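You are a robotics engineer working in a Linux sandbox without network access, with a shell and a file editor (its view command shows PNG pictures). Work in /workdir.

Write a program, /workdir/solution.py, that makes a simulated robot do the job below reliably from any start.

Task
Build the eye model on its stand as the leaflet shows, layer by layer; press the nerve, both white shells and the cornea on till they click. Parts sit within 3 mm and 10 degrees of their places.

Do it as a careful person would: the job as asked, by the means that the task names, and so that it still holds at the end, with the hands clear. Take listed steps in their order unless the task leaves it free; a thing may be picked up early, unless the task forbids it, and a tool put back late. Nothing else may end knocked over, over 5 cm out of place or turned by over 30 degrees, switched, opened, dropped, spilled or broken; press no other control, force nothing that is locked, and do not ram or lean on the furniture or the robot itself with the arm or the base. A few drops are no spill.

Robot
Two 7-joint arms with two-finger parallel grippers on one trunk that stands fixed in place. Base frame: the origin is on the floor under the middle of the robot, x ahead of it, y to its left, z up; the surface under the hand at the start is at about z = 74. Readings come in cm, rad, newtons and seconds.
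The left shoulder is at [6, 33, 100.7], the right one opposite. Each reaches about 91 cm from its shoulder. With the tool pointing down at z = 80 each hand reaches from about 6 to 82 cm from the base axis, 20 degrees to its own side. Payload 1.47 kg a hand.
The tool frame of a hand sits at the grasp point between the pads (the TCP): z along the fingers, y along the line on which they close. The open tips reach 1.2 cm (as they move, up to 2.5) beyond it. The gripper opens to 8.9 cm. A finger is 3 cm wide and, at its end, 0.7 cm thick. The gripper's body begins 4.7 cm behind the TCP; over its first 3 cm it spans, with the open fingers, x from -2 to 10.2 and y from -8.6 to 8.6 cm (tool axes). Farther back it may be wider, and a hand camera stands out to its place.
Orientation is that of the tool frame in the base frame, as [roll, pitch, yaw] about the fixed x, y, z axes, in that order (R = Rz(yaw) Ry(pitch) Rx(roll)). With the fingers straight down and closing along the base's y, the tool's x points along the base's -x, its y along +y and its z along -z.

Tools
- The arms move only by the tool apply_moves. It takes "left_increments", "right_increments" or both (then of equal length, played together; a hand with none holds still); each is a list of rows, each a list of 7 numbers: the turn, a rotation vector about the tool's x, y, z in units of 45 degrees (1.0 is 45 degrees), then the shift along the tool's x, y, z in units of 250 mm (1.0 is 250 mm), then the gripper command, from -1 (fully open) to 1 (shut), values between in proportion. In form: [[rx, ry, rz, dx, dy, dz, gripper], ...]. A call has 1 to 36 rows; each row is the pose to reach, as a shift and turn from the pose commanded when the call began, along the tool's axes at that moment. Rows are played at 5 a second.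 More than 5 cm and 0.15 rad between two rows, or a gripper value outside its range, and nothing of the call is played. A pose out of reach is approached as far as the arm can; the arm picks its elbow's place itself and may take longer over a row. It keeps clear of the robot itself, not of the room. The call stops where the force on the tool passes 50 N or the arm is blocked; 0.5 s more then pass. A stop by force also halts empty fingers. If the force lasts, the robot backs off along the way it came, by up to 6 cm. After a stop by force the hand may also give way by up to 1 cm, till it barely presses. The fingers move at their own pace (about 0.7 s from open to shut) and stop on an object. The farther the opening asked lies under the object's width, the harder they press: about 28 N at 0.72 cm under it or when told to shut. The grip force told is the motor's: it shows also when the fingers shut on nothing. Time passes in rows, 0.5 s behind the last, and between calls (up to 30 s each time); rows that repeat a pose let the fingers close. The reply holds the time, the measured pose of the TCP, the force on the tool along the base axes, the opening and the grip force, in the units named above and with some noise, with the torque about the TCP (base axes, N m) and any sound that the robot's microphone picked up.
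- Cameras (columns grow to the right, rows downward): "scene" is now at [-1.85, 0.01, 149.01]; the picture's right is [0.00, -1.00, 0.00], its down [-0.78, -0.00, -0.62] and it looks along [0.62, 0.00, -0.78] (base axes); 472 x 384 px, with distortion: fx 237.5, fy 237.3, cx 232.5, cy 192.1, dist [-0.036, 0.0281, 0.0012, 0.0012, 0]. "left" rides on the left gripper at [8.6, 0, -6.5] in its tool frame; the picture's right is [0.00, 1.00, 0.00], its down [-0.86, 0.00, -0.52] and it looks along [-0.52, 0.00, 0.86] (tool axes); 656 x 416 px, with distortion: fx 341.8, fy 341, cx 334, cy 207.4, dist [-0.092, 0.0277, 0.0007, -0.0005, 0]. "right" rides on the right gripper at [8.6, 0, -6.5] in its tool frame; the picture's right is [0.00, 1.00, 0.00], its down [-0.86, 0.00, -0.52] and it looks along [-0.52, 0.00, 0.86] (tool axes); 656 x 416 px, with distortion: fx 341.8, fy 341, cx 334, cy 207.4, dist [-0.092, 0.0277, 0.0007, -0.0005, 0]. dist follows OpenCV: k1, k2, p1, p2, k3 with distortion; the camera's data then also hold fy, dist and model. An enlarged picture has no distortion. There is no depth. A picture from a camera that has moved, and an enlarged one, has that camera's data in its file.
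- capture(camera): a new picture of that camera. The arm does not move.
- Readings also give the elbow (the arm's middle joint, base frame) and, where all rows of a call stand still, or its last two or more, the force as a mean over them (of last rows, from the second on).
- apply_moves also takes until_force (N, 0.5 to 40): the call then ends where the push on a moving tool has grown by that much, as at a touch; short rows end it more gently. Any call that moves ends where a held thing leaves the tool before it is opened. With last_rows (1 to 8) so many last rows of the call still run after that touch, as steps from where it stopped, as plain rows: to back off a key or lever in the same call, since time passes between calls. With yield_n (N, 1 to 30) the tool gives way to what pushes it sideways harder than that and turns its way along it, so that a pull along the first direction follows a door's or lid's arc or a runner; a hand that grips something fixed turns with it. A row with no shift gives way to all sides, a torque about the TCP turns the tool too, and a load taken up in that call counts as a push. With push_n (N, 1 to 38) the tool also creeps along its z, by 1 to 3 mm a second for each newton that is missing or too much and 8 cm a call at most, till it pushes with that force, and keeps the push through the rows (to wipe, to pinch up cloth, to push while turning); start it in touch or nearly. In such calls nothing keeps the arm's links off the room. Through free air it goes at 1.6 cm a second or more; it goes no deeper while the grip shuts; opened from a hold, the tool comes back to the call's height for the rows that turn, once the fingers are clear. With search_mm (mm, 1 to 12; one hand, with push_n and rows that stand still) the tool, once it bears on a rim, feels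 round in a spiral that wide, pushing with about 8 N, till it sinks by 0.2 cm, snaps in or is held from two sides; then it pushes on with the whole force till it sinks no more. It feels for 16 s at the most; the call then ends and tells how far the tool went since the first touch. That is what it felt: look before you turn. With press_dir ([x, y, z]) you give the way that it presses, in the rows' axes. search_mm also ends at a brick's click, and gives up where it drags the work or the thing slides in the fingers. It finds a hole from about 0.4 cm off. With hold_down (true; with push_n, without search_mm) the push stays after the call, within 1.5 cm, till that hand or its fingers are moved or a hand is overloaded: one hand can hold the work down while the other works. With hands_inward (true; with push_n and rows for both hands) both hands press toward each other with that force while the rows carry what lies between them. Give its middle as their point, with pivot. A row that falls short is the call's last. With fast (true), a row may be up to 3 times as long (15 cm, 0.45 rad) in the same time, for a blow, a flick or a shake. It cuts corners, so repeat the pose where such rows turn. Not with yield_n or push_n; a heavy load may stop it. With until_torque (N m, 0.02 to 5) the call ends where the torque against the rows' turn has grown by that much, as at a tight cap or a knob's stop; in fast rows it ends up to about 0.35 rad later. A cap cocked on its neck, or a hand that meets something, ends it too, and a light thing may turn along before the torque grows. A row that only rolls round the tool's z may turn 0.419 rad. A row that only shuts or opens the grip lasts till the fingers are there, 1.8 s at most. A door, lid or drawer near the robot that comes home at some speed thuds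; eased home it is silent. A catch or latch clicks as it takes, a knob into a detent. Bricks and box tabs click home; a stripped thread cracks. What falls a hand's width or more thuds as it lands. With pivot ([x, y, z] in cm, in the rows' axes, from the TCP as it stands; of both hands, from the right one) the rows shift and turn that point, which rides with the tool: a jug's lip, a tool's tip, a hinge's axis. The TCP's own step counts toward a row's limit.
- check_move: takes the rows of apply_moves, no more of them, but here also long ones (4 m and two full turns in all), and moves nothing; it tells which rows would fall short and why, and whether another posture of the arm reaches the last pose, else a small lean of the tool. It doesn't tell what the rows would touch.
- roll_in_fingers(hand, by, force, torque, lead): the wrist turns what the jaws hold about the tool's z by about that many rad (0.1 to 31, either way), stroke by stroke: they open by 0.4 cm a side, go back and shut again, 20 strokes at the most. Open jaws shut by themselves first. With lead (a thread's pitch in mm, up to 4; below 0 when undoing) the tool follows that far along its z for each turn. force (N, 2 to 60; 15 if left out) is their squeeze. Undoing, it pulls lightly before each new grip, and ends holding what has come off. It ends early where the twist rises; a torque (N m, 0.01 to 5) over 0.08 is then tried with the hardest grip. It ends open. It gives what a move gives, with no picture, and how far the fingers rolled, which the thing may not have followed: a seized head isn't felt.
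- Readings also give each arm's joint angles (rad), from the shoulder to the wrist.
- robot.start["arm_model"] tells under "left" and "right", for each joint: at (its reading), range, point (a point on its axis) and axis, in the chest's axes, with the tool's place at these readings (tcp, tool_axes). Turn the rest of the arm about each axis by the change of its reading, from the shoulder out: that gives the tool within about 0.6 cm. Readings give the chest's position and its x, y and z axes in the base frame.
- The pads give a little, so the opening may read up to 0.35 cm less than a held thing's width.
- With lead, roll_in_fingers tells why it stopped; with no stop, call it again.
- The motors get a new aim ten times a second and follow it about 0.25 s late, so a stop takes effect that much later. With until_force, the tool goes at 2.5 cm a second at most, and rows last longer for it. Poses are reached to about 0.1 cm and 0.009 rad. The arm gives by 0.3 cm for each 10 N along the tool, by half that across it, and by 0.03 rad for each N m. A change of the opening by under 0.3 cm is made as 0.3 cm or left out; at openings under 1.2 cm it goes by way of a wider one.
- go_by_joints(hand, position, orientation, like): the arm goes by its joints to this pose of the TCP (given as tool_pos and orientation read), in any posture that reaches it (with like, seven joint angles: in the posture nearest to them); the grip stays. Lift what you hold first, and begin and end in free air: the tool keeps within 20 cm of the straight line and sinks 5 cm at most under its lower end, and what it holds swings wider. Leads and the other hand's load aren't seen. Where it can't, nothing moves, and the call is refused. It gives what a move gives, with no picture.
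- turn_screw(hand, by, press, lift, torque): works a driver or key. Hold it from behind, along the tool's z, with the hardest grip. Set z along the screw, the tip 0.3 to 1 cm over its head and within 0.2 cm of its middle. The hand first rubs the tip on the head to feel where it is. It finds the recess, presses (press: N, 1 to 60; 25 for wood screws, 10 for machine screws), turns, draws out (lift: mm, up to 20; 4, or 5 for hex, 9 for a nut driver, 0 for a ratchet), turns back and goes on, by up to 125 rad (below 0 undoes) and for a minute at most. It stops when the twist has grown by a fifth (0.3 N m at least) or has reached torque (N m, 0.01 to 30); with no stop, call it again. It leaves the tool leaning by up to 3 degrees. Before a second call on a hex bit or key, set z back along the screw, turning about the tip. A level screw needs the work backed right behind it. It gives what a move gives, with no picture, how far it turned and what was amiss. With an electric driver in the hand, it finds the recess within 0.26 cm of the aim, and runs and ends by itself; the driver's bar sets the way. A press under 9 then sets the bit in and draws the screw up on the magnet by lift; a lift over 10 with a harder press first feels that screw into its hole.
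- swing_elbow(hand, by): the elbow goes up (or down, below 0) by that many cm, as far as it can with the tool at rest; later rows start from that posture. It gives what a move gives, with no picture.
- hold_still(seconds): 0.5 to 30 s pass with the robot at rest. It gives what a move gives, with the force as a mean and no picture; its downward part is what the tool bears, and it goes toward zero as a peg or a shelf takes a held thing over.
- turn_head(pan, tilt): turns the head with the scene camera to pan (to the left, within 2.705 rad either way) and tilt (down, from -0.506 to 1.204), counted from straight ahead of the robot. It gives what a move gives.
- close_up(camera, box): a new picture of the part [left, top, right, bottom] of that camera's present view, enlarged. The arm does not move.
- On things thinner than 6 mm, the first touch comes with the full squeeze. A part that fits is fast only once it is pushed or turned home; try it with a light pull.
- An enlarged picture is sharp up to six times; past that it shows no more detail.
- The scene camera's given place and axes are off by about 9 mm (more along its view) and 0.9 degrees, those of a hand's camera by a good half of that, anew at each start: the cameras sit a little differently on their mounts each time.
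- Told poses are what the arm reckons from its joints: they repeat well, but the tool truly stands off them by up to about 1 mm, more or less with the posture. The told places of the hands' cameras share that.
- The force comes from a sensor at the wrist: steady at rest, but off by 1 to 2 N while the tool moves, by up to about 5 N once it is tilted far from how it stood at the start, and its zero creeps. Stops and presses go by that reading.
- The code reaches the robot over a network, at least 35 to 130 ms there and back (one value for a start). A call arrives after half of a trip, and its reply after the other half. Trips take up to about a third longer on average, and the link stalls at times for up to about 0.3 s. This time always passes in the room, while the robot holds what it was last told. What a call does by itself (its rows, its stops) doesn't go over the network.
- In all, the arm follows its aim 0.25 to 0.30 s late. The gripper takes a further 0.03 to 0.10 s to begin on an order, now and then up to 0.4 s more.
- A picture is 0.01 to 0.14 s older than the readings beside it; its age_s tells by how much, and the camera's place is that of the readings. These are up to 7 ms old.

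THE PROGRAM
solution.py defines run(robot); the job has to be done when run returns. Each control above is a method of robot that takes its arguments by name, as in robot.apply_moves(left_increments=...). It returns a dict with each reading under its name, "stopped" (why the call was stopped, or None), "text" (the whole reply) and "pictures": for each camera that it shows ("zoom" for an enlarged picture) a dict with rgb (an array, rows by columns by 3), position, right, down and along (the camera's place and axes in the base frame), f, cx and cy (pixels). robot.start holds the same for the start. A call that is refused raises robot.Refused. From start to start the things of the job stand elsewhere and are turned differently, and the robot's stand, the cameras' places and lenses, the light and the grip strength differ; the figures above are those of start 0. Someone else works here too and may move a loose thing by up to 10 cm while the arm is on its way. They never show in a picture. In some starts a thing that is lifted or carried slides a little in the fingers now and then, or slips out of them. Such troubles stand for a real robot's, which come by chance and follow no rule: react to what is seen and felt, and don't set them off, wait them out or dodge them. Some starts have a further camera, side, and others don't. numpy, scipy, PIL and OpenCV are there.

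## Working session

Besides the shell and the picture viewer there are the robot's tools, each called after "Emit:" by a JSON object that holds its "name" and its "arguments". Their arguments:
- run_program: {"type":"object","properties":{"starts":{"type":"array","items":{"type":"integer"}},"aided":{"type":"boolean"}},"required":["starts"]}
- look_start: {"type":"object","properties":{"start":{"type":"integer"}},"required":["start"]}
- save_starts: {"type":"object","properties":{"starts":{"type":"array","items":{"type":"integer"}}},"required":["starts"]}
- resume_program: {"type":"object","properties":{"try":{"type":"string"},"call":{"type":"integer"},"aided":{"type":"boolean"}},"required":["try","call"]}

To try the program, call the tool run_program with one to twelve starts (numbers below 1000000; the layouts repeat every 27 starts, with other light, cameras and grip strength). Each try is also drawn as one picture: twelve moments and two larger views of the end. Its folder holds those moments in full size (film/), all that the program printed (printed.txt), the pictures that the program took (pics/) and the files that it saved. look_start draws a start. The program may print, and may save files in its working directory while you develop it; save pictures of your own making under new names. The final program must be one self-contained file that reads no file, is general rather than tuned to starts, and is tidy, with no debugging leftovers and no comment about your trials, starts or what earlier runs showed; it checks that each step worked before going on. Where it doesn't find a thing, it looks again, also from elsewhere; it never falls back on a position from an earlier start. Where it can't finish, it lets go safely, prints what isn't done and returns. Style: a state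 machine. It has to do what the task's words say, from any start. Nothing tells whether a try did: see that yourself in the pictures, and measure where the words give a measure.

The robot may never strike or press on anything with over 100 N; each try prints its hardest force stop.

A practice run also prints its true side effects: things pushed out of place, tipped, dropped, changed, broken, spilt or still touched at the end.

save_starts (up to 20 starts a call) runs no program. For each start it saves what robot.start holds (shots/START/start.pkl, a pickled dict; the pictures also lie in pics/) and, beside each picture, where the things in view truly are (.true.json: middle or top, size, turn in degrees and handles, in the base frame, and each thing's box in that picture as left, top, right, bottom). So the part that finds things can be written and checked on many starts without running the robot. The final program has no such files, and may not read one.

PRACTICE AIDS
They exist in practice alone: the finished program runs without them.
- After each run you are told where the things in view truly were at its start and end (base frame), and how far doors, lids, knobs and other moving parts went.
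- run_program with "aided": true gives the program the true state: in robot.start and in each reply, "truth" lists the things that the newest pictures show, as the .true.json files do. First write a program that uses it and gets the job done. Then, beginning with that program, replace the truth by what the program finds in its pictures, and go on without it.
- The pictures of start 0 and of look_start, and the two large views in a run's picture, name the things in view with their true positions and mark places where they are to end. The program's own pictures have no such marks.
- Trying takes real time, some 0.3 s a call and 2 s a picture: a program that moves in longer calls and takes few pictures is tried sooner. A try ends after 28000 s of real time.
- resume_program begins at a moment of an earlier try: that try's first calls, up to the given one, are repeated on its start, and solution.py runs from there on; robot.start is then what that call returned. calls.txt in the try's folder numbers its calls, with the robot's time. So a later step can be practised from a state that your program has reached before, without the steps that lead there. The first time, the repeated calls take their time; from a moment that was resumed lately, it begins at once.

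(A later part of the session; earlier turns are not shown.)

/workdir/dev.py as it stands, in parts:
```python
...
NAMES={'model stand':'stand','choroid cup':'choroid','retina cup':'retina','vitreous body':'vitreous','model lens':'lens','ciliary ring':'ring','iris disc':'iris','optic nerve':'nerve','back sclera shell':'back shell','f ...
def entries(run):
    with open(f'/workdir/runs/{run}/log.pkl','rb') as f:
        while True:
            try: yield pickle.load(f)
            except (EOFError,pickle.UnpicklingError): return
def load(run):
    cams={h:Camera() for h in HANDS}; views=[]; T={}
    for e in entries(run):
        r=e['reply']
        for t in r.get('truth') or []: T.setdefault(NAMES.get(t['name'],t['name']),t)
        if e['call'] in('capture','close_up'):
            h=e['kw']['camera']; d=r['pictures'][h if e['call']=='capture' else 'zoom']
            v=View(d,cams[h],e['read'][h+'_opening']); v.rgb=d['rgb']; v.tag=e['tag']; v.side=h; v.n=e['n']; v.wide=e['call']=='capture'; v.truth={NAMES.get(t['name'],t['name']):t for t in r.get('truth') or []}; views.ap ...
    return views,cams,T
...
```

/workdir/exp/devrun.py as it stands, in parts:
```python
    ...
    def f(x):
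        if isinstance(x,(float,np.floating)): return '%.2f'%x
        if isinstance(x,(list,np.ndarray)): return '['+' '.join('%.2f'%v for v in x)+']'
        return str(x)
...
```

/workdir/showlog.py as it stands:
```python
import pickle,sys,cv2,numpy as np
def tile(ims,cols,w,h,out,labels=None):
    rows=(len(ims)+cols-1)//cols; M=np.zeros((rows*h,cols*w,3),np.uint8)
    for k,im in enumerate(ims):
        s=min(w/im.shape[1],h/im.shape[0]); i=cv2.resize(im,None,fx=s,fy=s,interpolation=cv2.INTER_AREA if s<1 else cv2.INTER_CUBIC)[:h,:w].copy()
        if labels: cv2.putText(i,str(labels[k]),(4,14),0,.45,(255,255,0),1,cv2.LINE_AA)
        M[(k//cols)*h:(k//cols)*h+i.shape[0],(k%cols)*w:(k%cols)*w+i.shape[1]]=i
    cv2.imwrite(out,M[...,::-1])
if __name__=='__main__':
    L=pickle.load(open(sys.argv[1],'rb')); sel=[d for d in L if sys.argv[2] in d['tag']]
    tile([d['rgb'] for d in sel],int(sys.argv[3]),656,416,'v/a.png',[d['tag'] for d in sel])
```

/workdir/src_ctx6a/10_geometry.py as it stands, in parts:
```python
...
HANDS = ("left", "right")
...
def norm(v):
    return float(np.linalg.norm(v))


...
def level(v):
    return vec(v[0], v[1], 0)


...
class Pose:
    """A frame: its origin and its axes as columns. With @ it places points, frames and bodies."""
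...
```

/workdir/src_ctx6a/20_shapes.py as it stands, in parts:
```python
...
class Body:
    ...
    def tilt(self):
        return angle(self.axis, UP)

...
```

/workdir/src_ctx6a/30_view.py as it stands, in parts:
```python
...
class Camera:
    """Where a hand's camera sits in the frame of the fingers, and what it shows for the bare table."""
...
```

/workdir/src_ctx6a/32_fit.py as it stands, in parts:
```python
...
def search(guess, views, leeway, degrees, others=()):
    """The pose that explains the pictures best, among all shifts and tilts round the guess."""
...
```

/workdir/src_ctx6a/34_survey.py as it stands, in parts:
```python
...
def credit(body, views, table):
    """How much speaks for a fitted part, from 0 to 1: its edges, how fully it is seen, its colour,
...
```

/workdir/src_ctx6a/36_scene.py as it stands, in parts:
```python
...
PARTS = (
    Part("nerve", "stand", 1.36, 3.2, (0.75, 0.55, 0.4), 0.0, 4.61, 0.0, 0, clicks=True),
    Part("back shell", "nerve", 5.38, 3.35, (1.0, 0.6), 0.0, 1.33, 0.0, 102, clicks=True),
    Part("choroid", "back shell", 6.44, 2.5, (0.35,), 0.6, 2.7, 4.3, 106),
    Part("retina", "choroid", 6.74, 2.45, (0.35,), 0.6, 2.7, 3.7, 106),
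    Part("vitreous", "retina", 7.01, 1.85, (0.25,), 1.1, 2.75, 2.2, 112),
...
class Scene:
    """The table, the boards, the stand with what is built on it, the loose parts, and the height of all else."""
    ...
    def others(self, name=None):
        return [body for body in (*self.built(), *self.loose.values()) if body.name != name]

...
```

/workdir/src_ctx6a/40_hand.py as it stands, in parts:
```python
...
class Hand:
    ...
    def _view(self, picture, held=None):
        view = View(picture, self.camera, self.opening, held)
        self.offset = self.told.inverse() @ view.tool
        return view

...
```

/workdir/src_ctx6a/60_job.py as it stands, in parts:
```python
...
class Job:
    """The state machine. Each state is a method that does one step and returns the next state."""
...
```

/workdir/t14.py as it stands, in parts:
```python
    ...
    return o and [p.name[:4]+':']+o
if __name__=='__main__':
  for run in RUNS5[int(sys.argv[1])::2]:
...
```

```bash
cd /workdir && grep -v -E 'no reach|bear' runs/012_start38/dev.txt | awk '$1>=440' | cut -c1-170
```

```text
440 #446 track [0.01 0.01 0.01] 0.60
440 #446 verify front shell [0.03 0.03 0.10] 0.29 0.85 at [56.1 2.0 84.0] t0 err [-0.14 -0.17 -0.10] tilt 0
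440 #446 > accept right
440 #446 > choose right
448 #448 > inspect left
448 #464 STUCK Stuck() None
448 #464 > regroup left
451 #468 > survey left
463 #484 model [56.12 2.10 79.65] 0.72
463 #484 found cornea 0.80 at [46.2 -23.0 75.0] t35 err [-0.11 -0.20 -0.19] tilt 35
463 #484 boards [55.90 -16.31 74.63 3.37] [57.19 21.56 74.63 -5.35]
463 #484 > choose left
463 #484 > inspect left
463 #500 STUCK Stuck() None
463 #500 > regroup left
477 #504 > survey left
490 #520 model [56.16 2.08 79.68] 0.71
490 #520 found cornea 0.79 at [46.2 -23.0 75.0] t36 err [-0.11 -0.21 -0.21] tilt 35
490 #520 boards [57.26 21.56 74.63 -5.36] [55.89 -16.31 74.63 3.31]
490 #520 > choose left
490 #520 > inspect left
490 #536 STUCK Stuck() None
490 #536 > regroup left
502 #540 > survey left
525 #568 model [56.14 2.09 79.64] 0.72
525 #568 found cornea 0.69 at [46.2 -23.0 75.1] t35 err [-0.06 -0.18 -0.07] tilt 35
525 #568 boards [57.24 21.56 74.63 -5.30] [55.93 -16.30 74.63 3.29]
525 #568 > choose left
525 #568 > inspect right
544 #574 inspect cornea [-0.57 -0.04 0.82] 0.77 0.72 at [46.2 -23.0 75.2] t35 err [-0.14 -0.18 -0.00] tilt 35
544 #574 > pick right
550 #577 grasp 35.01 [-0.07 0.00 2.16] [-0.50 0.00 -0.87] [0.08 0.01 -1.00] 190.75 4.30 [0.55 0.07 -0.30 2.51 0.02 0.49 0.16]
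550 #578 still [-0.03 0.03 -0.06] 0.77
555 #581 shut [0.07 0.01 -0.05] 2.88 27.00 [-0.20 -0.30 0.20]
556 #582 > carry right
556 #583 held [-0.16 -0.00 2.18] [-0.46 -0.00 -0.89] along 0.27 0.81 2.88
556 #583 > relay right
563 #587 put down 6.15 [56.01 -31.28 74.92] [0.10 -0.19 0.98] drop 0.14 [0.00 -0.04 0.15] [0.13 -0.22 -0.97] [0.34 0.38 -0.24 2.23 -0.34 0.45 -1.68]
566 #589 > choose right
566 #589 > inspect right
570 #595 inspect cornea [0.02 -0.01 1.00] 0.88 0.87 at [55.8 -31.1 74.6] t1 err [-0.22 -0.17 -0.13] tilt 0
570 #595 > pick right
573 #598 grasp 0.38 [0.00 0.00 2.14] [0.00 -0.00 -1.00] [-0.02 0.01 -1.00] 46.83 4.30 [0.05 0.35 -0.02 2.10 0.03 0.71 -2.34]
573 #599 still [0.00 0.06 -0.00] 0.88
578 #602 shut [0.00 -0.02 0.02] 2.88 27.00 [0.00 0.00 -0.20]
579 #603 > carry right
579 #604 held [-0.01 0.00 2.18] [0.07 -0.00 -1.00] along 0.18 0.79 2.88
582 #607 place 0.70 0.03 [-0.07 0.01 -1.00] 43.78 [0.01 -0.15 3.57] [0.45 0.59 0.20 1.37 -0.06 1.24 -2.33]
582 #607 > align right
582 #608 held [-0.02 -0.01 2.19] [0.09 -0.01 -1.00] along 0.14 0.82 2.88
582 #609 track [-0.05 -0.04 -0.04] 0.69
582 #610 guide front shell [0.01 0.04 0.00] [0.00 0.04 0.00] 0.86
585 #612 held [-0.04 0.00 2.25] [0.13 -0.01 -0.99] along 0.13 0.64 2.88
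586 #613 > lower right
589 #615 lowered [0.08 0.01 0.13] [0.30 0.20 3.30] False
595 #620 seated [0.07 0.01 0.17] 0.18 False
597 #622 > press right
598 #625 track [0.01 0.02 0.00] 0.73
603 #627 touch [0.07 0.02 0.14] [0.00 0.00 -1.00]
609 #632 pressed [0.02 -0.06 0.02] True
610 #633 > verify right
613 #641 track [0.00 -0.00 -0.01] 0.68
613 #641 verify cornea [0.09 0.00 -0.02] 0.87 0.81 at [56.1 2.0 85.6] t1 err [-0.08 -0.19 -0.17] tilt 0
613 #641 > accept right
613 #641 > choose right
```

```bash
cd /workdir && cat > final.py <<'EOF'
from dev import *
import glob
for run in sorted(glob.glob('runs/%s_*'%sys.argv[1])):
    T={}; first={}; seq={}
    for e in entries(run[5:]):
        for t in e['reply'].get('truth') or []:
            n=NAMES.get(t['name'],t['name']); T[n]=t
            if 'state' in e and n in [p.name for p in PARTS] and e['state']['done']>[p.name for p in PARTS].index(n): first.setdefault(n,t)
    s=np.array(T['stand']['centre'])
    print(run[-2:],*['%s %.2f(%+.2f %+.2f) t%s |'%(p.name[:3],norm(level(T[p.name]['centre']-s)),*(T[p.name]['centre']-s)[:2],T[p.name]['tilt']) for p in PARTS[2:8] if p.name in T], 'iris z %.2f ring z %.2f'%(T['iris']['centre'][2],T['ring']['centre'][2]))
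print(T['iris'])
EOF
python final.py 012; python final.py 011 | head -8; for s in 36 39 40; do echo == $s; grep -B7 -A6 -E '> press' runs/012_start$s/dev.txt | grep -E -A5 -B4 'verify (ring|iris)' | grep -v -E 'bear|> |track'| cut -c1-150; done
```

```text
28 cho 0.00(+0.00 +0.00) t0 | ret 0.00(+0.00 +0.00) t0 | vit 0.00(+0.00 +0.00) t0 | len 0.10(+0.00 +0.10) t0 | rin 0.10(+0.00 +0.10) t0 | iri 0.20(+0.00 +0.20) t0 | iris z 84.70 ring z 84.20
29 cho 0.00(+0.00 +0.00) t0 | ret 0.00(+0.00 +0.00) t0 | vit 0.00(+0.00 +0.00) t0 | len 0.10(-0.10 +0.00) t0 | rin 0.10(-0.10 +0.00) t0 | iri 0.10(-0.10 +0.00) t0 | iris z 84.70 ring z 84.20
35 cho 0.00(+0.00 +0.00) t0 | ret 0.00(+0.00 +0.00) t0 | vit 0.00(+0.00 +0.00) t0 | len 0.00(+0.00 +0.00) t0 | rin 0.10(+0.00 +0.10) t0 | iri 0.10(-0.10 +0.00) t0 | iris z 84.70 ring z 84.20
36 cho 0.10(-0.10 +0.00) t0 | ret 0.00(+0.00 +0.00) t0 | vit 0.10(-0.10 +0.00) t0 | len 0.10(+0.00 +0.10) t0 | rin 0.10(+0.00 +0.10) t0 | iri 0.22(+0.10 +0.20) t0 | iris z 84.70 ring z 84.20
37 cho 0.00(+0.00 +0.00) t0 | ret 0.00(+0.00 +0.00) t0 | vit 0.00(+0.00 +0.00) t0 | len 0.10(+0.00 -0.10) t0 | rin 0.10(+0.00 -0.10) t0 | iri 0.10(+0.00 -0.10) t0 | iris z 84.70 ring z 84.20
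38 cho 0.00(+0.00 +0.00) t0 | ret 0.10(-0.10 +0.00) t0 | vit 0.10(-0.10 +0.00) t0 | len 0.14(-0.10 +0.10) t0 | rin 0.14(-0.10 +0.10) t0 | iri 0.10(+0.00 +0.10) t0 | iris z 84.70 ring z 84.20
39 cho 0.10(+0.10 +0.00) t0 | ret 0.10(+0.10 +0.00) t0 | vit 0.10(+0.10 +0.00) t0 | len 0.14(+0.10 +0.10) t0 | rin 0.22(+0.20 +0.10) t0 | iri 0.22(+0.20 +0.10) t0 | iris z 84.70 ring z 84.20
40 cho 0.00(+0.00 +0.00) t0 | ret 0.00(+0.00 +0.00) t0 | vit 0.00(+0.00 +0.00) t0 | len 0.00(+0.00 +0.00) t0 | rin 0.10(+0.10 +0.00) t0 | iri 0.10(+0.10 +0.00) t0 | iris z 84.70 ring z 84.20
{'name': 'iris disc', 'centre': [62.2, 2.9, 84.7], 'size': [2.8, 2.7, 0.4], 'yaw': -96.0, 'tilt': 0, 'foot_top_z': [84.5, 84.9]}
27 cho 0.00(+0.00 +0.00) t0 | ret 0.00(+0.00 +0.00) t0 | vit 0.00(+0.00 +0.00) t0 | len 0.10(+0.00 +0.10) t0 | rin 0.10(+0.00 +0.10) t0 | iri 0.00(+0.00 +0.00) t0 | iris z 84.70 ring z 84.20
28 cho 12.32(+4.90 +11.30) t0 | ret 15.66(+4.50 -15.00) t0 | vit 14.48(-1.50 -14.40) t0 | len 15.65(-7.20 -13.90) t0 | rin 16.76(-10.70 +12.90) t0 | iri 14.45(-2.70 +14.20) t0 | iris z 75.80 ring z 75.30
29 cho 0.00(+0.00 +0.00) t0 | ret 0.00(+0.00 +0.00) t0 | vit 0.10(-0.10 +0.00) t0 | len 0.14(-0.10 -0.10) t0 | rin 0.00(+0.00 +0.00) t0 | iri 0.00(+0.00 +0.00) t0 | iris z 84.70 ring z 84.20
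31 cho 0.10(+0.00 +0.10) t0 | ret 0.00(+0.00 +0.00) t0 | vit 0.00(+0.00 +0.00) t0 | len 0.00(+0.00 +0.00) t0 | rin 0.10(+0.10 +0.00) t0 | iri 0.20(+0.20 +0.00) t0 | iris z 84.70 ring z 84.20
33 cho 0.00(+0.00 +0.00) t0 | ret 0.10(-0.10 +0.00) t0 | vit 0.10(-0.10 +0.00) t0 | len 0.00(+0.00 +0.00) t0 | rin 0.00(+0.00 +0.00) t0 | iri 0.10(-0.10 +0.00) t0 | iris z 84.70 ring z 84.20
34 cho 0.00(+0.00 +0.00) t0 | ret 0.00(+0.00 +0.00) t0 | vit 0.10(+0.00 +0.10) t0 | len 0.14(-0.10 +0.10) t0 | rin 0.10(+0.00 +0.10) t0 | iri 0.00(+0.00 +0.00) t0 | iris z 84.70 ring z 84.20
36 cho 0.00(+0.00 +0.00) t0 | ret 0.10(+0.00 +0.10) t0 | vit 0.10(+0.00 +0.10) t0 | len 0.00(+0.00 +0.00) t0 | rin 0.10(+0.00 +0.10) t0 | iri 0.10(+0.00 +0.10) t0 | iris z 84.70 ring z 84.20
38 cho 0.00(+0.00 +0.00) t0 | ret 0.00(+0.00 +0.00) t0 | vit 0.00(+0.00 +0.00) t0 | len 0.10(-0.10 +0.00) t0 | rin 0.00(+0.00 +0.00) t0 | iri 0.00(+0.00 +0.00) t0 | iris z 84.70 ring z 84.20
== 36
436 #376 lowered [0.04 0.05 -0.02] [-0.10 0.30 0.50] False
436 #376 seated [0.04 0.05 -0.02] -0.02 False
442 #386 verify ring [0.09 0.23 0.04] 0.33 0.77 at [63.1 7.0 84.3] t0 err [0.01 -0.01 0.12] tilt 0
451 #391 touch [0.01 0.01 -0.05] [0.00 0.00 -1.00]
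--
511 #448 lowered [0.07 -0.02 0.03] [-0.10 -0.20 0.00] False
511 #448 seated [0.07 -0.02 0.03] 0.02 False
517 #458 verify iris [0.16 0.23 0.28] 4.63 0.82 at [63.2 7.0 85.0] t5 err [-0.02 0.01 0.19] tilt 5
527 #463 touch [0.07 0.06 0.11] [0.00 0.00 -1.00]
== 39
374 #342 lowered [-0.05 -0.02 -0.00] [0.20 0.00 -0.10] False
374 #342 seated [-0.05 -0.02 -0.00] -0.00 False
380 #352 verify ring [0.17 0.18 0.03] 0.47 0.83 at [48.5 13.5 84.4] t0 err [-0.13 -0.02 0.22] tilt 0
389 #357 touch [-0.00 -0.01 -0.08] [0.00 0.00 -1.00]
== 40
386 #379 lowered [0.04 -0.03 -0.01] [0.00 0.10 0.30] False
386 #379 seated [0.04 -0.03 -0.01] -0.01 False
392 #389 verify iris [0.08 -0.11 0.21] 5.65 0.83 at [62.4 2.8 85.0] t6 err [0.09 0.03 0.22] tilt 6
402 #394 touch [0.09 -0.01 0.10] [0.00 0.00 -1.00]
```

```bash
cd /workdir && cat > seq.py <<'EOF'
from dev import *
run=sys.argv[1]; names=sys.argv[2].split(','); last={}; s=None
L={}
for l in open(f'runs/{run}/dev.txt'):
    w=l.split()
    if len(w)>2 and w[2] in('guide','held','track','lowered','verify','place','shut') : L.setdefault(int(w[1][1:]),[]).append(l.strip()[:130])
for e in entries(run):
    if 'state' not in e: continue
    d=e['state']['done']; on=d<10 and PARTS[d].name in names
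    for t in e['reply'].get('truth') or []:
        n=NAMES.get(t['name'],t['name'])
        if n=='stand': s=np.array(t['centre'])
        if n in('vitreous','lens','ring','iris') and s is not None and norm(level(t['centre']-s))<1 and last.get(n)!=(t['centre'],t['tilt']):
            last[n]=(t['centre'],t['tilt']); print('   #%d TRUE'%e['n'],n,(t['centre']-s)[:2],t['centre'][2],t['tilt'],'foot err',e['state']['foot'][:2]-s[:2])
    if on:
        for l in L.get(e['n'],[]): print(l)
EOF
python seq.py 012_start39 lens,ring,iris; python seq.py 012_start36 lens,ring | cut -c1-110
```

```text
   #259 TRUE vitreous [-0.2  0. ] 86.1 1 foot err [-0.03  0.01]
   #261 TRUE vitreous [-0.1  0. ] 86.2 1 foot err [-0.03  0.01]
   #263 TRUE vitreous [0.2 0. ] 85.1 1 foot err [0.12 0.11]
   #264 TRUE vitreous [0.1 0. ] 85.1 0 foot err [0.12 0.11]
   #265 TRUE vitreous [0.2 0.1] 84.6 0 foot err [0.12 0.11]
   #266 TRUE vitreous [0.1 0.1] 84.0 0 foot err [0.12 0.11]
   #267 TRUE vitreous [0.1 0. ] 83.3 1 foot err [0.12 0.11]
   #268 TRUE vitreous [0.1 0.1] 82.4 0 foot err [0.12 0.11]
324 #290 shut [-0.02 0.05 -0.04] 2.08 28.50 [0.00 -0.10 0.40]
325 #292 held [-0.08 0.01 2.33] [0.01 0.01 -1.00] along 0.16 0.90 2.08
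   #295 TRUE lens [-0.1  0. ] 87.6 1 foot err [0.09 0.07]
328 #295 place 0.38 0.03 [-0.01 0.01 -1.00] 47.30 [-0.04 0.00 3.49] [0.87 0.60 -0.07 1.41 0.05 1.14 -2.35]
328 #296 held [-0.09 0.01 2.33] [0.02 0.00 -1.00] along 0.07 0.87 2.08
328 #297 track [0.04 0.03 0.01] 0.75
328 #298 guide vitreous [0.11 0.06 0.00] [0.13 0.06 -0.03] 0.83
   #299 TRUE lens [0.1 0.1] 85.8 1 foot err [0.1 0.1]
330 #300 held [-0.09 0.01 2.34] [0.01 0.00 -1.00] along 0.06 0.89 2.08
   #301 TRUE lens [0.1 0.2] 85.5 1 foot err [0.1 0.1]
   #302 TRUE lens [0. 0.] 84.8 1 foot err [0.1 0.1]
   #303 TRUE lens [0.  0.1] 84.1 1 foot err [0.1 0.1]
335 #303 lowered [-0.04 0.03 -0.00] [0.20 -0.60 0.10] False
   #304 TRUE lens [0.  0.1] 84.0 0 foot err [0.1 0.1]
342 #313 track [0.03 -0.02 -0.01] 0.68
342 #313 verify lens [0.04 0.07 -0.05] 0.18 0.93 at [48.5 13.4 83.9] t0 err [0.16 0.04 -0.12] tilt 0
362 #329 shut [0.01 -0.02 0.00] 3.48 26.70 [0.00 -0.10 0.00]
363 #331 held [-0.04 0.01 2.25] [0.01 -0.00 -1.00] along 0.12 0.77 3.48
   #334 TRUE ring [0.3 0. ] 87.4 1 foot err [0.11 0.07]
367 #334 place 0.04 0.00 [-0.00 -0.00 -1.00] 44.75 [0.11 -0.05 3.36] [0.47 0.08 -0.03 2.15 0.00 0.92 -2.35]
367 #335 held [-0.04 0.01 2.25] [0.01 0.00 -1.00] along 0.09 0.84 3.48
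367 #336 track [-0.16 -0.05 0.20] 0.72
367 #337 guide lens [-0.01 0.11 0.00] [0.06 0.13 -0.10] 0.94
   #338 TRUE ring [0.1 0.1] 85.9 1 foot err [-0.05 -0.01]
370 #339 held [-0.04 0.01 2.26] [0.01 0.00 -1.00] along 0.11 0.82 3.48
   #340 TRUE ring [0.1 0.1] 85.6 1 foot err [-0.05 -0.01]
   #341 TRUE ring [0.1 0.1] 84.8 1 foot err [-0.05 -0.01]
   #342 TRUE lens [0.  0.1] 83.9 0 foot err [-0.05 -0.01]
   #342 TRUE ring [0.1 0.1] 84.2 1 foot err [-0.05 -0.01]
374 #342 lowered [-0.05 -0.02 -0.00] [0.20 0.00 -0.10] False
   #343 TRUE lens [0.2 0.2] 84.0 2 foot err [-0.05 -0.01]
   #343 TRUE ring [0.3 0.2] 84.2 0 foot err [-0.05 -0.01]
380 #352 track [0.05 0.02 -0.01] 0.66
380 #352 verify ring [0.17 0.18 0.03] 0.47 0.83 at [48.5 13.5 84.4] t0 err [-0.13 -0.02 0.22] tilt 0
385 #355 track [-0.02 0.03 -0.02] 0.72
   #357 TRUE lens [0.2 0.2] 84.0 1 foot err [-0.04  0.01]
   #363 TRUE lens [0.2 0.1] 84.0 2 foot err [-0.04  0.01]
400 #371 track [0.04 0.01 0.02] 0.66
400 #371 verify ring [0.19 0.18 0.04] 0.43 0.83 at [48.5 13.5 84.4] t0 err [-0.13 -0.02 0.23] tilt 0
416 #384 shut [-0.01 0.02 -0.04] 2.80 27.00 [-0.60 0.10 -0.10]
417 #386 held [0.04 0.00 2.28] [-0.02 0.02 -1.00] along -0.08 0.93 2.80
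   #389 TRUE iris [0.3 0. ] 88.2 0 foot err [-0.01  0.  ]
419 #389 place 3.02 0.35 [0.01 0.03 -1.00] 46.06 [0.12 -0.07 3.52] [0.48 0.07 -0.03 2.14 -0.04 0.94 -2.31]
   #390 TRUE iris [ 0.3 -0.1] 88.2 0 foot err [-0.01  0.  ]
419 #390 held [0.04 0.01 2.28] [-0.03 0.03 -1.00] along -0.04 0.98 2.80
419 #391 track [-0.02 -0.01 -0.03] 0.63
419 #392 guide ring [0.22 0.20 0.00] [0.18 0.18 0.05] 0.82
   #393 TRUE iris [0.3 0.2] 86.7 0 foot err [-0.05 -0.02]
   #394 TRUE iris [0.3 0.3] 86.7 0 foot err [-0.05 -0.02]
422 #394 held [0.04 0.01 2.27] [-0.03 0.03 -1.00] along -0.04 0.97 2.80
   #395 TRUE iris [0.4 0.1] 86.3 0 foot err [-0.05 -0.02]
   #396 TRUE iris [0.4 0.3] 85.7 0 foot err [-0.05 -0.02]
   #397 TRUE iris [0.4 0.2] 85.0 0 foot err [-0.05 -0.02]
426 #397 lowered [0.03 -0.01 -0.04] [-0.20 -0.10 0.00] False
   #398 TRUE iris [0.3 0.2] 84.7 0 foot err [-0.05 -0.02]
433 #407 track [0.04 0.04 0.01] 0.60
433 #407 verify iris [0.13 0.09 0.12] 0.91 0.82 at [48.4 13.4 84.9] t1 err [-0.18 -0.11 0.25] tilt 0
   #435 TRUE lens [0.2 0.1] 84.0 1 foot err [0.1  0.11]
   #435 TRUE iris [0.3 0.1] 84.7 0 foot err [0.1  0.11]
   #440 TRUE ring [0.2 0.2] 84.2 0 foot err [0.1  0.11]
   #440 TRUE iris [0.2 0.1] 84.7 0 foot err [0.1  0.11]
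   #448 TRUE iris [0.2 0.1] 84.6 0 foot err [0.12 0.09]
   #449 TRUE iris [0.2 0.1] 84.7 0 foot err [0.12 0.09]
   #450 TRUE ring [0.2 0.1] 84.2 0 foot err [0.12 0.09]
   #450 TRUE iris [0.2 0.1] 84.6 0 foot err [0.12 0.09]
   #451 TRUE vitreous [0.1 0. ] 82.4 0 foot err [0.12 0.09]
   #451 TRUE lens [0.1 0.1] 84.0 1 foot err [0.12 0.09]
   #452 TRUE lens [0.2 0.1] 84.0 1 foot err [0.12 0.09]
   #452 TRUE iris [0.2 0.1] 84.7 0 foot err [0.12 0.09]
   #486 TRUE lens [0.2 0.1] 84.0 0 foot err [0.1 0.1]
   #487 TRUE vitreous [0.1 0.1] 82.4 0 foot err [0.1 0.1]
   #487 TRUE lens [0.1 0.1] 84.0 0 foot err [0.1 0.1]
   #488 TRUE vitreous [0.1 0. ] 82.4 0 foot err [0.1 0.1]
   #488 TRUE lens [0.2 0.1] 84.0 0 foot err [0.1 0.1]
   #489 TRUE vitreous [0.1 0.1] 82.4 0 foot err [0.1 0.1]
   #490 TRUE vitreous [0.1 0. ] 82.4 0 foot err [0.1 0.1]
   #490 TRUE lens [0.1 0.1] 84.0 0 foot err [0.1 0.1]
   #497 TRUE lens [0.2 0.1] 84.0 0 foot err [0.13 0.1 ]
   #498 TRUE lens [0.1 0.1] 84.0 0 foot err [0.13 0.1 ]
   #499 TRUE lens [0.2 0.1] 84.0 0 foot err [0.13 0.1 ]
   #501 TRUE lens [0.1 0.1] 84.0 0 foot err [0.13 0.1 ]
   #294 TRUE vitreous [-0.1 -0.1] 86.0 1 foot err [-0.08 -0.12]
   #296 TRUE vitreous [-0.1 -0.1] 86.0 0 foot err [-0.08 -0.12]
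   #298 TRUE vitreous [-0.2  0. ] 85.1 1 foot err [-0.07 -0.14]
   #300 TRUE vitreous [-0.2  0. ] 84.8 1 foot err [-0.07 -0.14]
   #301 TRUE vitreous [-0.2 -0.1] 83.9 0 foot err [-0.07 -0.14]
   #302 TRUE vitreous [-0.2 -0.1] 83.4 1 foot err [-0.07 -0.14]
   #303 TRUE vitreous [-0.1  0.1] 82.4 0 foot err [-0.07 -0.14]
385 #325 shut [-0.01 0.02 0.03] 2.04 26.80 [0.10 0.00 0.20]
386 #327 held [-0.06 0.01 2.34] [0.02 0.01 -1.00] along 0.12 0.93 2.04
   #330 TRUE lens [ 0.  -0.1] 87.5 0 foot err [-0.07 -0.12]
389 #330 place 3.16 0.03 [-0.02 0.01 -1.00] 54.44 [0.10 -0.08 3.46] [0.53 0.96 0.16 0.81 -0.12 1.39 -2.14]
389 #331 held [-0.06 0.01 2.34] [0.02 0.01 -1.00] along 0.09 0.92 2.04
389 #332 track [0.01 -0.01 0.01] 0.69
389 #333 guide vitreous [0.04 0.08 0.00] [0.08 0.07 -0.06] 0.87
   #334 TRUE lens [-0.1  0.2] 85.8 1 foot err [-0.07 -0.13]
391 #335 held [-0.06 0.01 2.34] [0.02 0.01 -1.00] along 0.11 0.89 2.04
   #336 TRUE lens [-0.1  0. ] 85.4 1 foot err [-0.07 -0.13]
   #337 TRUE lens [0.  0.1] 84.7 1 foot err [-0.07 -0.13]
   #338 TRUE lens [0.  0.1] 84.1 1 foot err [-0.07 -0.13]
395 #338 lowered [0.02 0.06 0.02] [0.20 -0.10 0.10] False
   #339 TRUE lens [-0.1  0.1] 84.0 0 foot err [-0.07 -0.13]
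402 #348 track [0.02 0.02 -0.01] 0.68
402 #348 verify lens [0.10 0.15 -0.06] 0.40 0.88 at [63.0 6.8 83.9] t0 err [0.13 -0.06 -0.06] tilt 0
423 #363 shut [0.02 -0.01 -0.06] 3.36 27.00 [-0.50 -0.10 0.50]
424 #365 held [0.00 0.02 2.17] [0.00 -0.02 -1.00] along 0.02 0.79 3.36
   #368 TRUE ring [-0.2  0. ] 87.8 0 foot err [-0.07 -0.11]
429 #368 place 0.10 0.00 [0.00 -0.02 -1.00] 44.48 [-0.18 -0.01 3.51] [0.55 0.58 -0.16 1.44 0.11 1.11 -2.43]
429 #369 held [-0.00 0.02 2.17] [0.01 -0.02 -1.00] along 0.03 0.81 3.36
   #370 TRUE ring [-0.2 -0.1] 87.8 0 foot err [-0.07 -0.11]
429 #370 track [0.09 0.11 -0.01] 0.59
   #371 TRUE ring [-0.2  0. ] 87.8 0 foot err [ 0.02 -0.02]
429 #371 guide lens [0.02 0.18 0.00] [0.05 0.19 -0.04] 0.93
   #372 TRUE ring [0.  0.2] 85.9 1 foot err [ 0.02 -0.02]
   #373 TRUE ring [-0.1  0.2] 85.8 1 foot err [ 0.02 -0.02]
431 #373 held [-0.01 0.01 2.17] [0.01 -0.02 -1.00] along 0.03 0.81 3.36
   #374 TRUE ring [0.  0.1] 85.5 1 foot err [ 0.02 -0.02]
   #375 TRUE ring [0.1 0.1] 84.9 0 foot err [ 0.02 -0.02]
   #376 TRUE lens [0.  0.1] 84.0 2 foot err [ 0.02 -0.02]
   #376 TRUE ring [0.1 0.2] 84.2 1 foot err [ 0.02 -0.02]
436 #376 lowered [0.04 0.05 -0.02] [-0.10 0.30 0.50] False
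   #377 TRUE lens [0.  0.1] 84.0 1 foot err [ 0.02 -0.02]
   #377 TRUE ring [0.1 0.2] 84.2 0 foot err [ 0.02 -0.02]
442 #386 track [-0.01 0.00 0.02] 0.57
442 #386 verify ring [0.09 0.23 0.04] 0.33 0.77 at [63.1 7.0 84.3] t0 err [0.01 -0.01 0.12] tilt 0
447 #389 track [-0.02 0.03 -0.04] 0.59
   #393 TRUE lens [0.  0.2] 84.0 1 foot err [ 0.   -0.03]
   #398 TRUE lens [0.  0.1] 84.0 1 foot err [ 0.   -0.03]
   #399 TRUE ring [0.  0.2] 84.2 0 foot err [ 0.   -0.03]
465 #407 track [0.02 0.02 0.02] 0.55
465 #407 verify ring [0.07 0.23 0.06] 0.34 0.78 at [63.1 7.0 84.3] t0 err [0.10 0.00 0.12] tilt 0
   #440 TRUE iris [-0.1  0.2] 88.1 0 foot err [ 0.03 -0.03]
   #444 TRUE iris [0.2 0.2] 86.8 0 foot err [ 0.02 -0.05]
   #446 TRUE iris [0.2 0.2] 86.5 1 foot err [ 0.02 -0.05]
   #447 TRUE iris [0.2 0.3] 85.7 0 foot err [ 0.02 -0.05]
   #448 TRUE iris [0.2 0.2] 85.2 1 foot err [ 0.02 -0.05]
   #449 TRUE iris [0.2 0.2] 84.8 5 foot err [ 0.02 -0.05]
   #463 TRUE vitreous [-0.1  0.1] 82.4 2 foot err [ 0.01 -0.05]
   #463 TRUE ring [0.1 0.2] 84.3 2 foot err [ 0.01 -0.05]
   #463 TRUE iris [0.3 0.2] 84.8 3 foot err [ 0.01 -0.05]
   #464 TRUE vitreous [-0.1  0.1] 82.4 1 foot err [ 0.01 -0.05]
   #464 TRUE lens [0.  0.1] 84.0 2 foot err [ 0.01 -0.05]
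   #464 TRUE ring [0.1 0.2] 84.2 2 foot err [ 0.01 -0.05]
   #464 TRUE iris [0.2 0.2] 84.7 4 foot err [ 0.01 -0.05]
   #465 TRUE vitreous [-0.1  0.1] 82.4 2 foot err [ 0.01 -0.05]
   #465 TRUE lens [0.  0.2] 84.0 1 foot err [ 0.01 -0.05]
   #465 TRUE iris [0.2 0.3] 84.7 3 foot err [ 0.01 -0.05]
   #466 TRUE lens [0.  0.1] 84.0 2 foot err [ 0.01 -0.05]
   #466 TRUE iris [0.3 0.2] 84.7 3 foot err [ 0.01 -0.05]
   #467 TRUE vitreous [-0.1  0. ] 82.4 0 foot err [ 0.01 -0.05]
   #467 TRUE ring [0.1 0.2] 84.2 0 foot err [ 0.01 -0.05]
   #467 TRUE iris [0.2 0.2] 84.6 0 foot err [ 0.01 -0.05]
   #469 TRUE vitreous [-0.1  0.1] 82.4 0 foot err [ 0.01 -0.05]
   #469 TRUE lens [0.  0.2] 84.0 2 foot err [ 0.01 -0.05]
   #469 TRUE iris [0.1 0.3] 84.6 0 foot err [ 0.01 -0.05]
   #470 TRUE vitreous [-0.1  0. ] 82.4 0 foot err [ 0.01 -0.05]
   #470 TRUE lens [0.  0.1] 84.0 1 foot err [ 0.01 -0.05]
   #470 TRUE ring [0.  0.2] 84.2 0 foot err [ 0.01 -0.05]
   #470 TRUE iris [0.1 0.3] 84.7 0 foot err [ 0.01 -0.05]
   #539 TRUE vitreous [-0.1  0.1] 82.4 0 foot err [-0.05 -0.12]
   #539 TRUE ring [0.1 0.2] 84.2 0 foot err [-0.05 -0.12]
   #540 TRUE vitreous [-0.1  0. ] 82.4 0 foot err [-0.05 -0.12]
   #540 TRUE ring [0.  0.2] 84.2 0 foot err [-0.05 -0.12]
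   #540 TRUE iris [0.1 0.2] 84.7 0 foot err [-0.05 -0.12]
   #542 TRUE iris [0.1 0.2] 84.6 0 foot err [-0.05 -0.12]
   #543 TRUE vitreous [-0.1  0.1] 82.4 0 foot err [-0.05 -0.12]
   #543 TRUE ring [0.1 0.2] 84.2 0 foot err [-0.05 -0.12]
   #543 TRUE iris [0.1 0.3] 84.6 0 foot err [-0.05 -0.12]
   #544 TRUE vitreous [-0.1  0. ] 82.4 0 foot err [-0.05 -0.12]
   #544 TRUE ring [0.  0.2] 84.2 0 foot err [-0.05 -0.12]
   #544 TRUE iris [0.1 0.3] 84.7 0 foot err [-0.05 -0.12]
   #550 TRUE vitreous [-0.1  0.1] 82.4 0 foot err [-0.04 -0.11]
   #551 TRUE vitreous [-0.1  0. ] 82.4 0 foot err [-0.04 -0.11]
   #551 TRUE iris [0.1 0.2] 84.7 0 foot err [-0.04 -0.11]
   #552 TRUE iris [0.1 0.2] 84.6 0 foot err [-0.04 -0.11]
   #553 TRUE iris [0.  0.2] 84.7 0 foot err [-0.04 -0.11]
   #554 TRUE vitreous [-0.1  0.1] 82.4 0 foot err [-0.04 -0.11]
   #554 TRUE lens [0.  0.2] 84.0 0 foot err [-0.04 -0.11]
   #554 TRUE iris [0.1 0.3] 84.6 0 foot err [-0.04 -0.11]
   #555 TRUE lens [0.  0.1] 84.0 0 foot err [-0.04 -0.11]
   #555 TRUE ring [0.  0.1] 84.2 0 foot err [-0.04 -0.11]
   #555 TRUE iris [0.1 0.2] 84.7 0 foot err [-0.04 -0.11]
   #556 TRUE iris [0.  0.2] 84.7 0 foot err [-0.04 -0.11]
   #557 TRUE vitreous [-0.1  0. ] 82.4 0 foot err [-0.04 -0.11]
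   #593 TRUE iris [0.1 0.2] 84.7 0 foot err [-0.06 -0.15]
   #594 TRUE iris [0.  0.2] 84.7 0 foot err [-0.06 -0.15]
   #595 TRUE iris [0.1 0.2] 84.7 0 foot err [-0.06 -0.15]
   #598 TRUE vitreous [0. 0.] 82.4 0 foot err [-0.06 -0.15]
   #599 TRUE vitreous [-0.1  0. ] 82.4 0 foot err [-0.06 -0.15]
   #610 TRUE iris [0.  0.2] 84.7 0 foot err [-0.04 -0.12]
   #611 TRUE lens [-0.1  0.1] 84.0 0 foot err [-0.04 -0.12]
   #612 TRUE lens [0.  0.1] 84.0 0 foot err [-0.04 -0.12]
   #612 TRUE iris [0.1 0.2] 84.7 0 foot err [-0.04 -0.12]
```

```bash
cd /workdir && cat > gs.py <<'EOF'
import re,glob,sys,numpy as np
np.set_printoptions(suppress=True,linewidth=200,precision=2)
V=lambda s:np.array(list(map(float,re.search(r'\[(.*?)\]',s).group(1).split())))
D={}
for f in sorted(sum([glob.glob('runs/%s_*/dev.txt'%r) for r in sys.argv[1:]],[])):
    g=None
    for l in open(f):
        w=l.split()
        if len(w)<4: continue
        if w[2]=='guide': g=V(l)
        if w[2]=='lowered': lo=V(l)
        if w[2]=='verify' and g is not None and norm0(l) if False else (w[2]=='verify' and g is not None):
            v=V(l)
            if np.linalg.norm(v)<.6: D.setdefault(w[3],[]).append([*g[:2],*v[:2],*lo[:2]])
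            g=None
for k,a in D.items():
    a=np.array(a); rms=lambda x:np.sqrt((x**2).sum(1).mean())
    print(k,len(a),'shift mean',a[:,:2].mean(0),'rms %.3f'%rms(a[:,:2]),'| result mean',a[:,2:4].mean(0),'rms %.3f max %.2f'%(rms(a[:,2:4]),np.hypot(*a[:,2:4].T).max()),'| result-shift rms %.3f'%rms(a[:,2:4]-a[:,:2]),'lowered err rms %.3f'%rms(a[:,4:]))
EOF
python gs.py 011 012
```

```text
nerve 15 shift mean [0. 0.] rms 0.020 | result mean [ 0.03 -0.  ] rms 0.052 max 0.09 | result-shift rms 0.054 lowered err rms 0.054
back 15 shift mean [0.05 0.03] rms 0.067 | result mean [-0.    0.01] rms 0.028 max 0.05 | result-shift rms 0.073 lowered err rms 0.053
choroid 15 shift mean [0.05 0.02] rms 0.059 | result mean [ 0.02 -0.01] rms 0.047 max 0.08 | result-shift rms 0.052 lowered err rms 0.047
retina 15 shift mean [0.   0.02] rms 0.111 | result mean [0.04 0.01] rms 0.077 max 0.15 | result-shift rms 0.091 lowered err rms 0.060
vitreous 15 shift mean [0.02 0.03] rms 0.113 | result mean [ 0.07 -0.01] rms 0.107 max 0.19 | result-shift rms 0.137 lowered err rms 0.048
lens 15 shift mean [0.05 0.02] rms 0.081 | result mean [0.02 0.02] rms 0.099 max 0.20 | result-shift rms 0.066 lowered err rms 0.053
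ring 15 shift mean [-0.    0.04] rms 0.094 | result mean [0.02 0.05] rms 0.130 max 0.25 | result-shift rms 0.079 lowered err rms 0.049
iris 15 shift mean [0.06 0.06] rms 0.146 | result mean [0.03 0.03] rms 0.126 max 0.28 | result-shift rms 0.079 lowered err rms 0.057
front 15 shift mean [0.03 0.01] rms 0.051 | result mean [ 0.03 -0.  ] rms 0.054 max 0.11 | result-shift rms 0.049 lowered err rms 0.049
cornea 14 shift mean [0.01 0.01] rms 0.033 | result mean [ 0.05 -0.03] rms 0.079 max 0.15 | result-shift rms 0.067 lowered err rms 0.063
```

```bash
cd /workdir && cat > t20.py <<'EOF'
from dev import *
import glob
def views_at(run,ns):
    E=entries(run); st=next(E)['reply']
    class R: start=st
    job=Job(R); out={}
    for e in E:
        if e['n'] in ns and e['call']=='close_up':
            s=e['state']; job.link.readings=e['read']; h=job.hands[HANDS.index(e['kw']['camera'])]
            m,white,held,off=s[h.side]; h.camera=Camera(); h.camera.mount=Pose(*m); h.camera.white=white
            v=h._view(e['reply']['pictures']['zoom']); v.rgb=e['reply']['pictures']['zoom']['rgb']; out[e['n']]=(v,s)
    return out
if __name__=='__main__':
  D={}
  for f in sorted(glob.glob('runs/012_*/dev.txt'))[int(sys.argv[1])::2]:
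    run=f.split('/')[1]; spans=[]
    for l in open(f):
        w=l.split()
        if w[2:4]==['>','verify']: a=int(w[1][1:])
        if w[2]=='verify': spans.append((a,int(w[1][1:])))
    V=views_at(run,{n for a,b in spans for n in range(a+1,b+1)})
    for a,b in spans:
        vs=[V[n] for n in range(a+1,b+1) if n in V]; s=vs[-1][1]; S=Scene(); S.foot=s['foot']; S.done=s['done']
        for k,tag in ((0,'there'),(1,'absent')):
            S.done=s['done']+k
            if S.done>9: continue
            p=PARTS[S.done]; views=[v for v,_ in vs[k if p.shape.reach>2 else 0::2]]
            seat=S.seat(p); body=search(seat,views,.8,30,S.others(p.name))
            if body.support<.55: body=max(body,search(seat,views,2.,180,S.others(p.name)),key=lambda x:x.support-.15*(x is not body))
            D.setdefault((S.done,p.name[:5],tag),[]).append('%.2f/%.2f/m%.1f'%(body.support,credit(body,views,74),max(norm(body.centre-seat.centre)/.3,body.tilt()/10)))
  for k in sorted(D): print(*k[1:],*D[k])
EOF
python t20.py 0 > /tmp/o0 & python t20.py 1 > /tmp/o1; wait; paste /tmp/o0 <(cut -d' ' -f3- /tmp/o1)
```

```text
nerve there 0.74/0.74/m0.3 0.81/0.81/m0.1 0.82/0.82/m0.2 0.78/0.78/m0.2	0.74/0.74/m0.4 0.73/0.73/m0.3 0.76/0.76/m0.4 0.78/0.78/m0.1
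back  absent 0.23/0.22/m6.1 0.18/0.16/m6.6 0.15/0.14/m0.1 0.21/0.12/m3.4	absent 0.16/0.14/m4.1 0.12/0.11/m4.3 0.11/0.10/m3.4 0.18/0.14/m5.8
back  there 0.81/0.81/m0.5 0.87/0.87/m0.2 0.85/0.85/m0.4 0.91/0.91/m0.3	there 0.81/0.81/m0.4 0.84/0.84/m0.5 0.82/0.82/m0.4 0.79/0.79/m0.5
choro absent 0.42/0.00/m0.6 0.43/0.00/m0.5 0.36/0.00/m0.3 0.47/0.00/m0.6	0.37/0.00/m0.3 0.39/0.00/m0.4 0.40/0.00/m0.5 0.34/0.00/m3.0
choro there 0.71/0.71/m0.7 0.90/0.90/m0.5 0.90/0.90/m0.4 0.83/0.83/m0.6	0.86/0.86/m0.5 0.86/0.86/m0.5 0.87/0.87/m0.5 0.91/0.91/m0.2
retin absent 0.40/0.00/m0.8 0.56/0.00/m1.2 0.47/0.00/m0.7 0.49/0.00/m1.3	0.51/0.00/m0.8 0.44/0.00/m0.7 0.43/0.00/m1.4 0.55/0.00/m1.5
retin there 0.92/0.92/m0.3 0.94/0.94/m0.2 0.74/0.74/m0.4 0.92/0.92/m0.3	0.93/0.93/m0.4 0.91/0.91/m0.1 0.92/0.92/m0.3 0.77/0.77/m0.2
vitre absent 0.43/0.00/m3.8 0.28/0.00/m3.9 0.28/0.00/m3.7 0.31/0.00/m4.3	0.37/0.00/m2.8 0.37/0.00/m5.2 0.28/0.00/m3.6 0.36/0.00/m4.5
vitre there 0.84/0.84/m0.5 0.78/0.78/m0.4 0.78/0.78/m0.4 0.80/0.80/m0.4	0.81/0.81/m0.5 0.87/0.87/m0.4 0.80/0.80/m0.1 0.81/0.81/m0.2
lens absent 0.66/0.23/m4.9 0.61/0.26/m4.8 0.67/0.64/m4.3 0.64/0.33/m4.5	0.60/0.12/m4.5 0.78/0.33/m4.5 0.66/0.05/m4.9 0.59/0.26/m4.0
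lens there 0.95/0.95/m0.4 0.94/0.94/m0.4 0.87/0.87/m0.2 0.93/0.93/m0.3	0.94/0.94/m0.3 0.88/0.88/m0.7 0.94/0.94/m0.3 0.90/0.90/m0.4
ring absent 0.49/0.00/m1.5 0.50/0.00/m1.9 0.49/0.00/m1.2 0.47/0.00/m1.5	0.51/0.00/m1.7 0.53/0.00/m2.9 0.46/0.00/m1.5 0.45/0.00/m0.8
ring there 0.83/0.83/m0.5 0.83/0.83/m0.3 0.84/0.83/m0.4 0.83/0.83/m1.0 0.83/0.83/m0.9	0.77/0.77/m0.1 0.77/0.77/m0.8 0.77/0.77/m0.9 0.73/0.73/m0.6 0.81/0.80/m0.4
iris absent 0.47/0.00/m0.6 0.47/0.00/m0.6 0.48/0.00/m1.0 0.50/0.00/m0.4 0.49/0.00/m0.3	0.43/0.00/m0.4 0.41/0.00/m1.4 0.46/0.00/m2.9 0.44/0.00/m1.5 0.46/0.00/m0.5
iris there 0.83/0.83/m0.6 0.81/0.80/m0.4 0.81/0.81/m0.4 0.83/0.83/m0.8	0.80/0.80/m0.7 0.82/0.81/m1.4 0.79/0.79/m1.0 0.82/0.81/m1.1 0.82/0.81/m1.1 0.83/0.82/m0.9
front absent 0.38/0.12/m1.6 0.49/0.18/m1.3 0.52/0.17/m1.4 0.45/0.16/m0.9	0.50/0.16/m1.2 0.46/0.18/m1.4 0.45/0.18/m1.2 0.40/0.15/m0.8 0.41/0.15/m0.1 0.42/0.13/m1.7
front there 0.91/0.91/m0.2 0.84/0.84/m0.3 0.81/0.81/m0.3 0.88/0.88/m0.2	0.86/0.86/m0.3 0.80/0.80/m0.1 0.85/0.85/m0.4 0.79/0.79/m0.4
corne absent 0.60/0.06/m1.6 0.76/0.16/m16.1 0.41/0.14/m2.3 0.41/0.03/m2.4	0.45/0.05/m2.1 0.83/0.25/m2.9 0.75/0.07/m16.0 0.53/0.14/m3.3
corne there 0.76/0.76/m0.3 0.76/0.76/m0.3 0.52/0.52/m0.3 0.81/0.81/m0.2	0.79/0.79/m0.1 0.62/0.62/m0.3 0.81/0.80/m0.2 0.56/0.56/m0.6
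```

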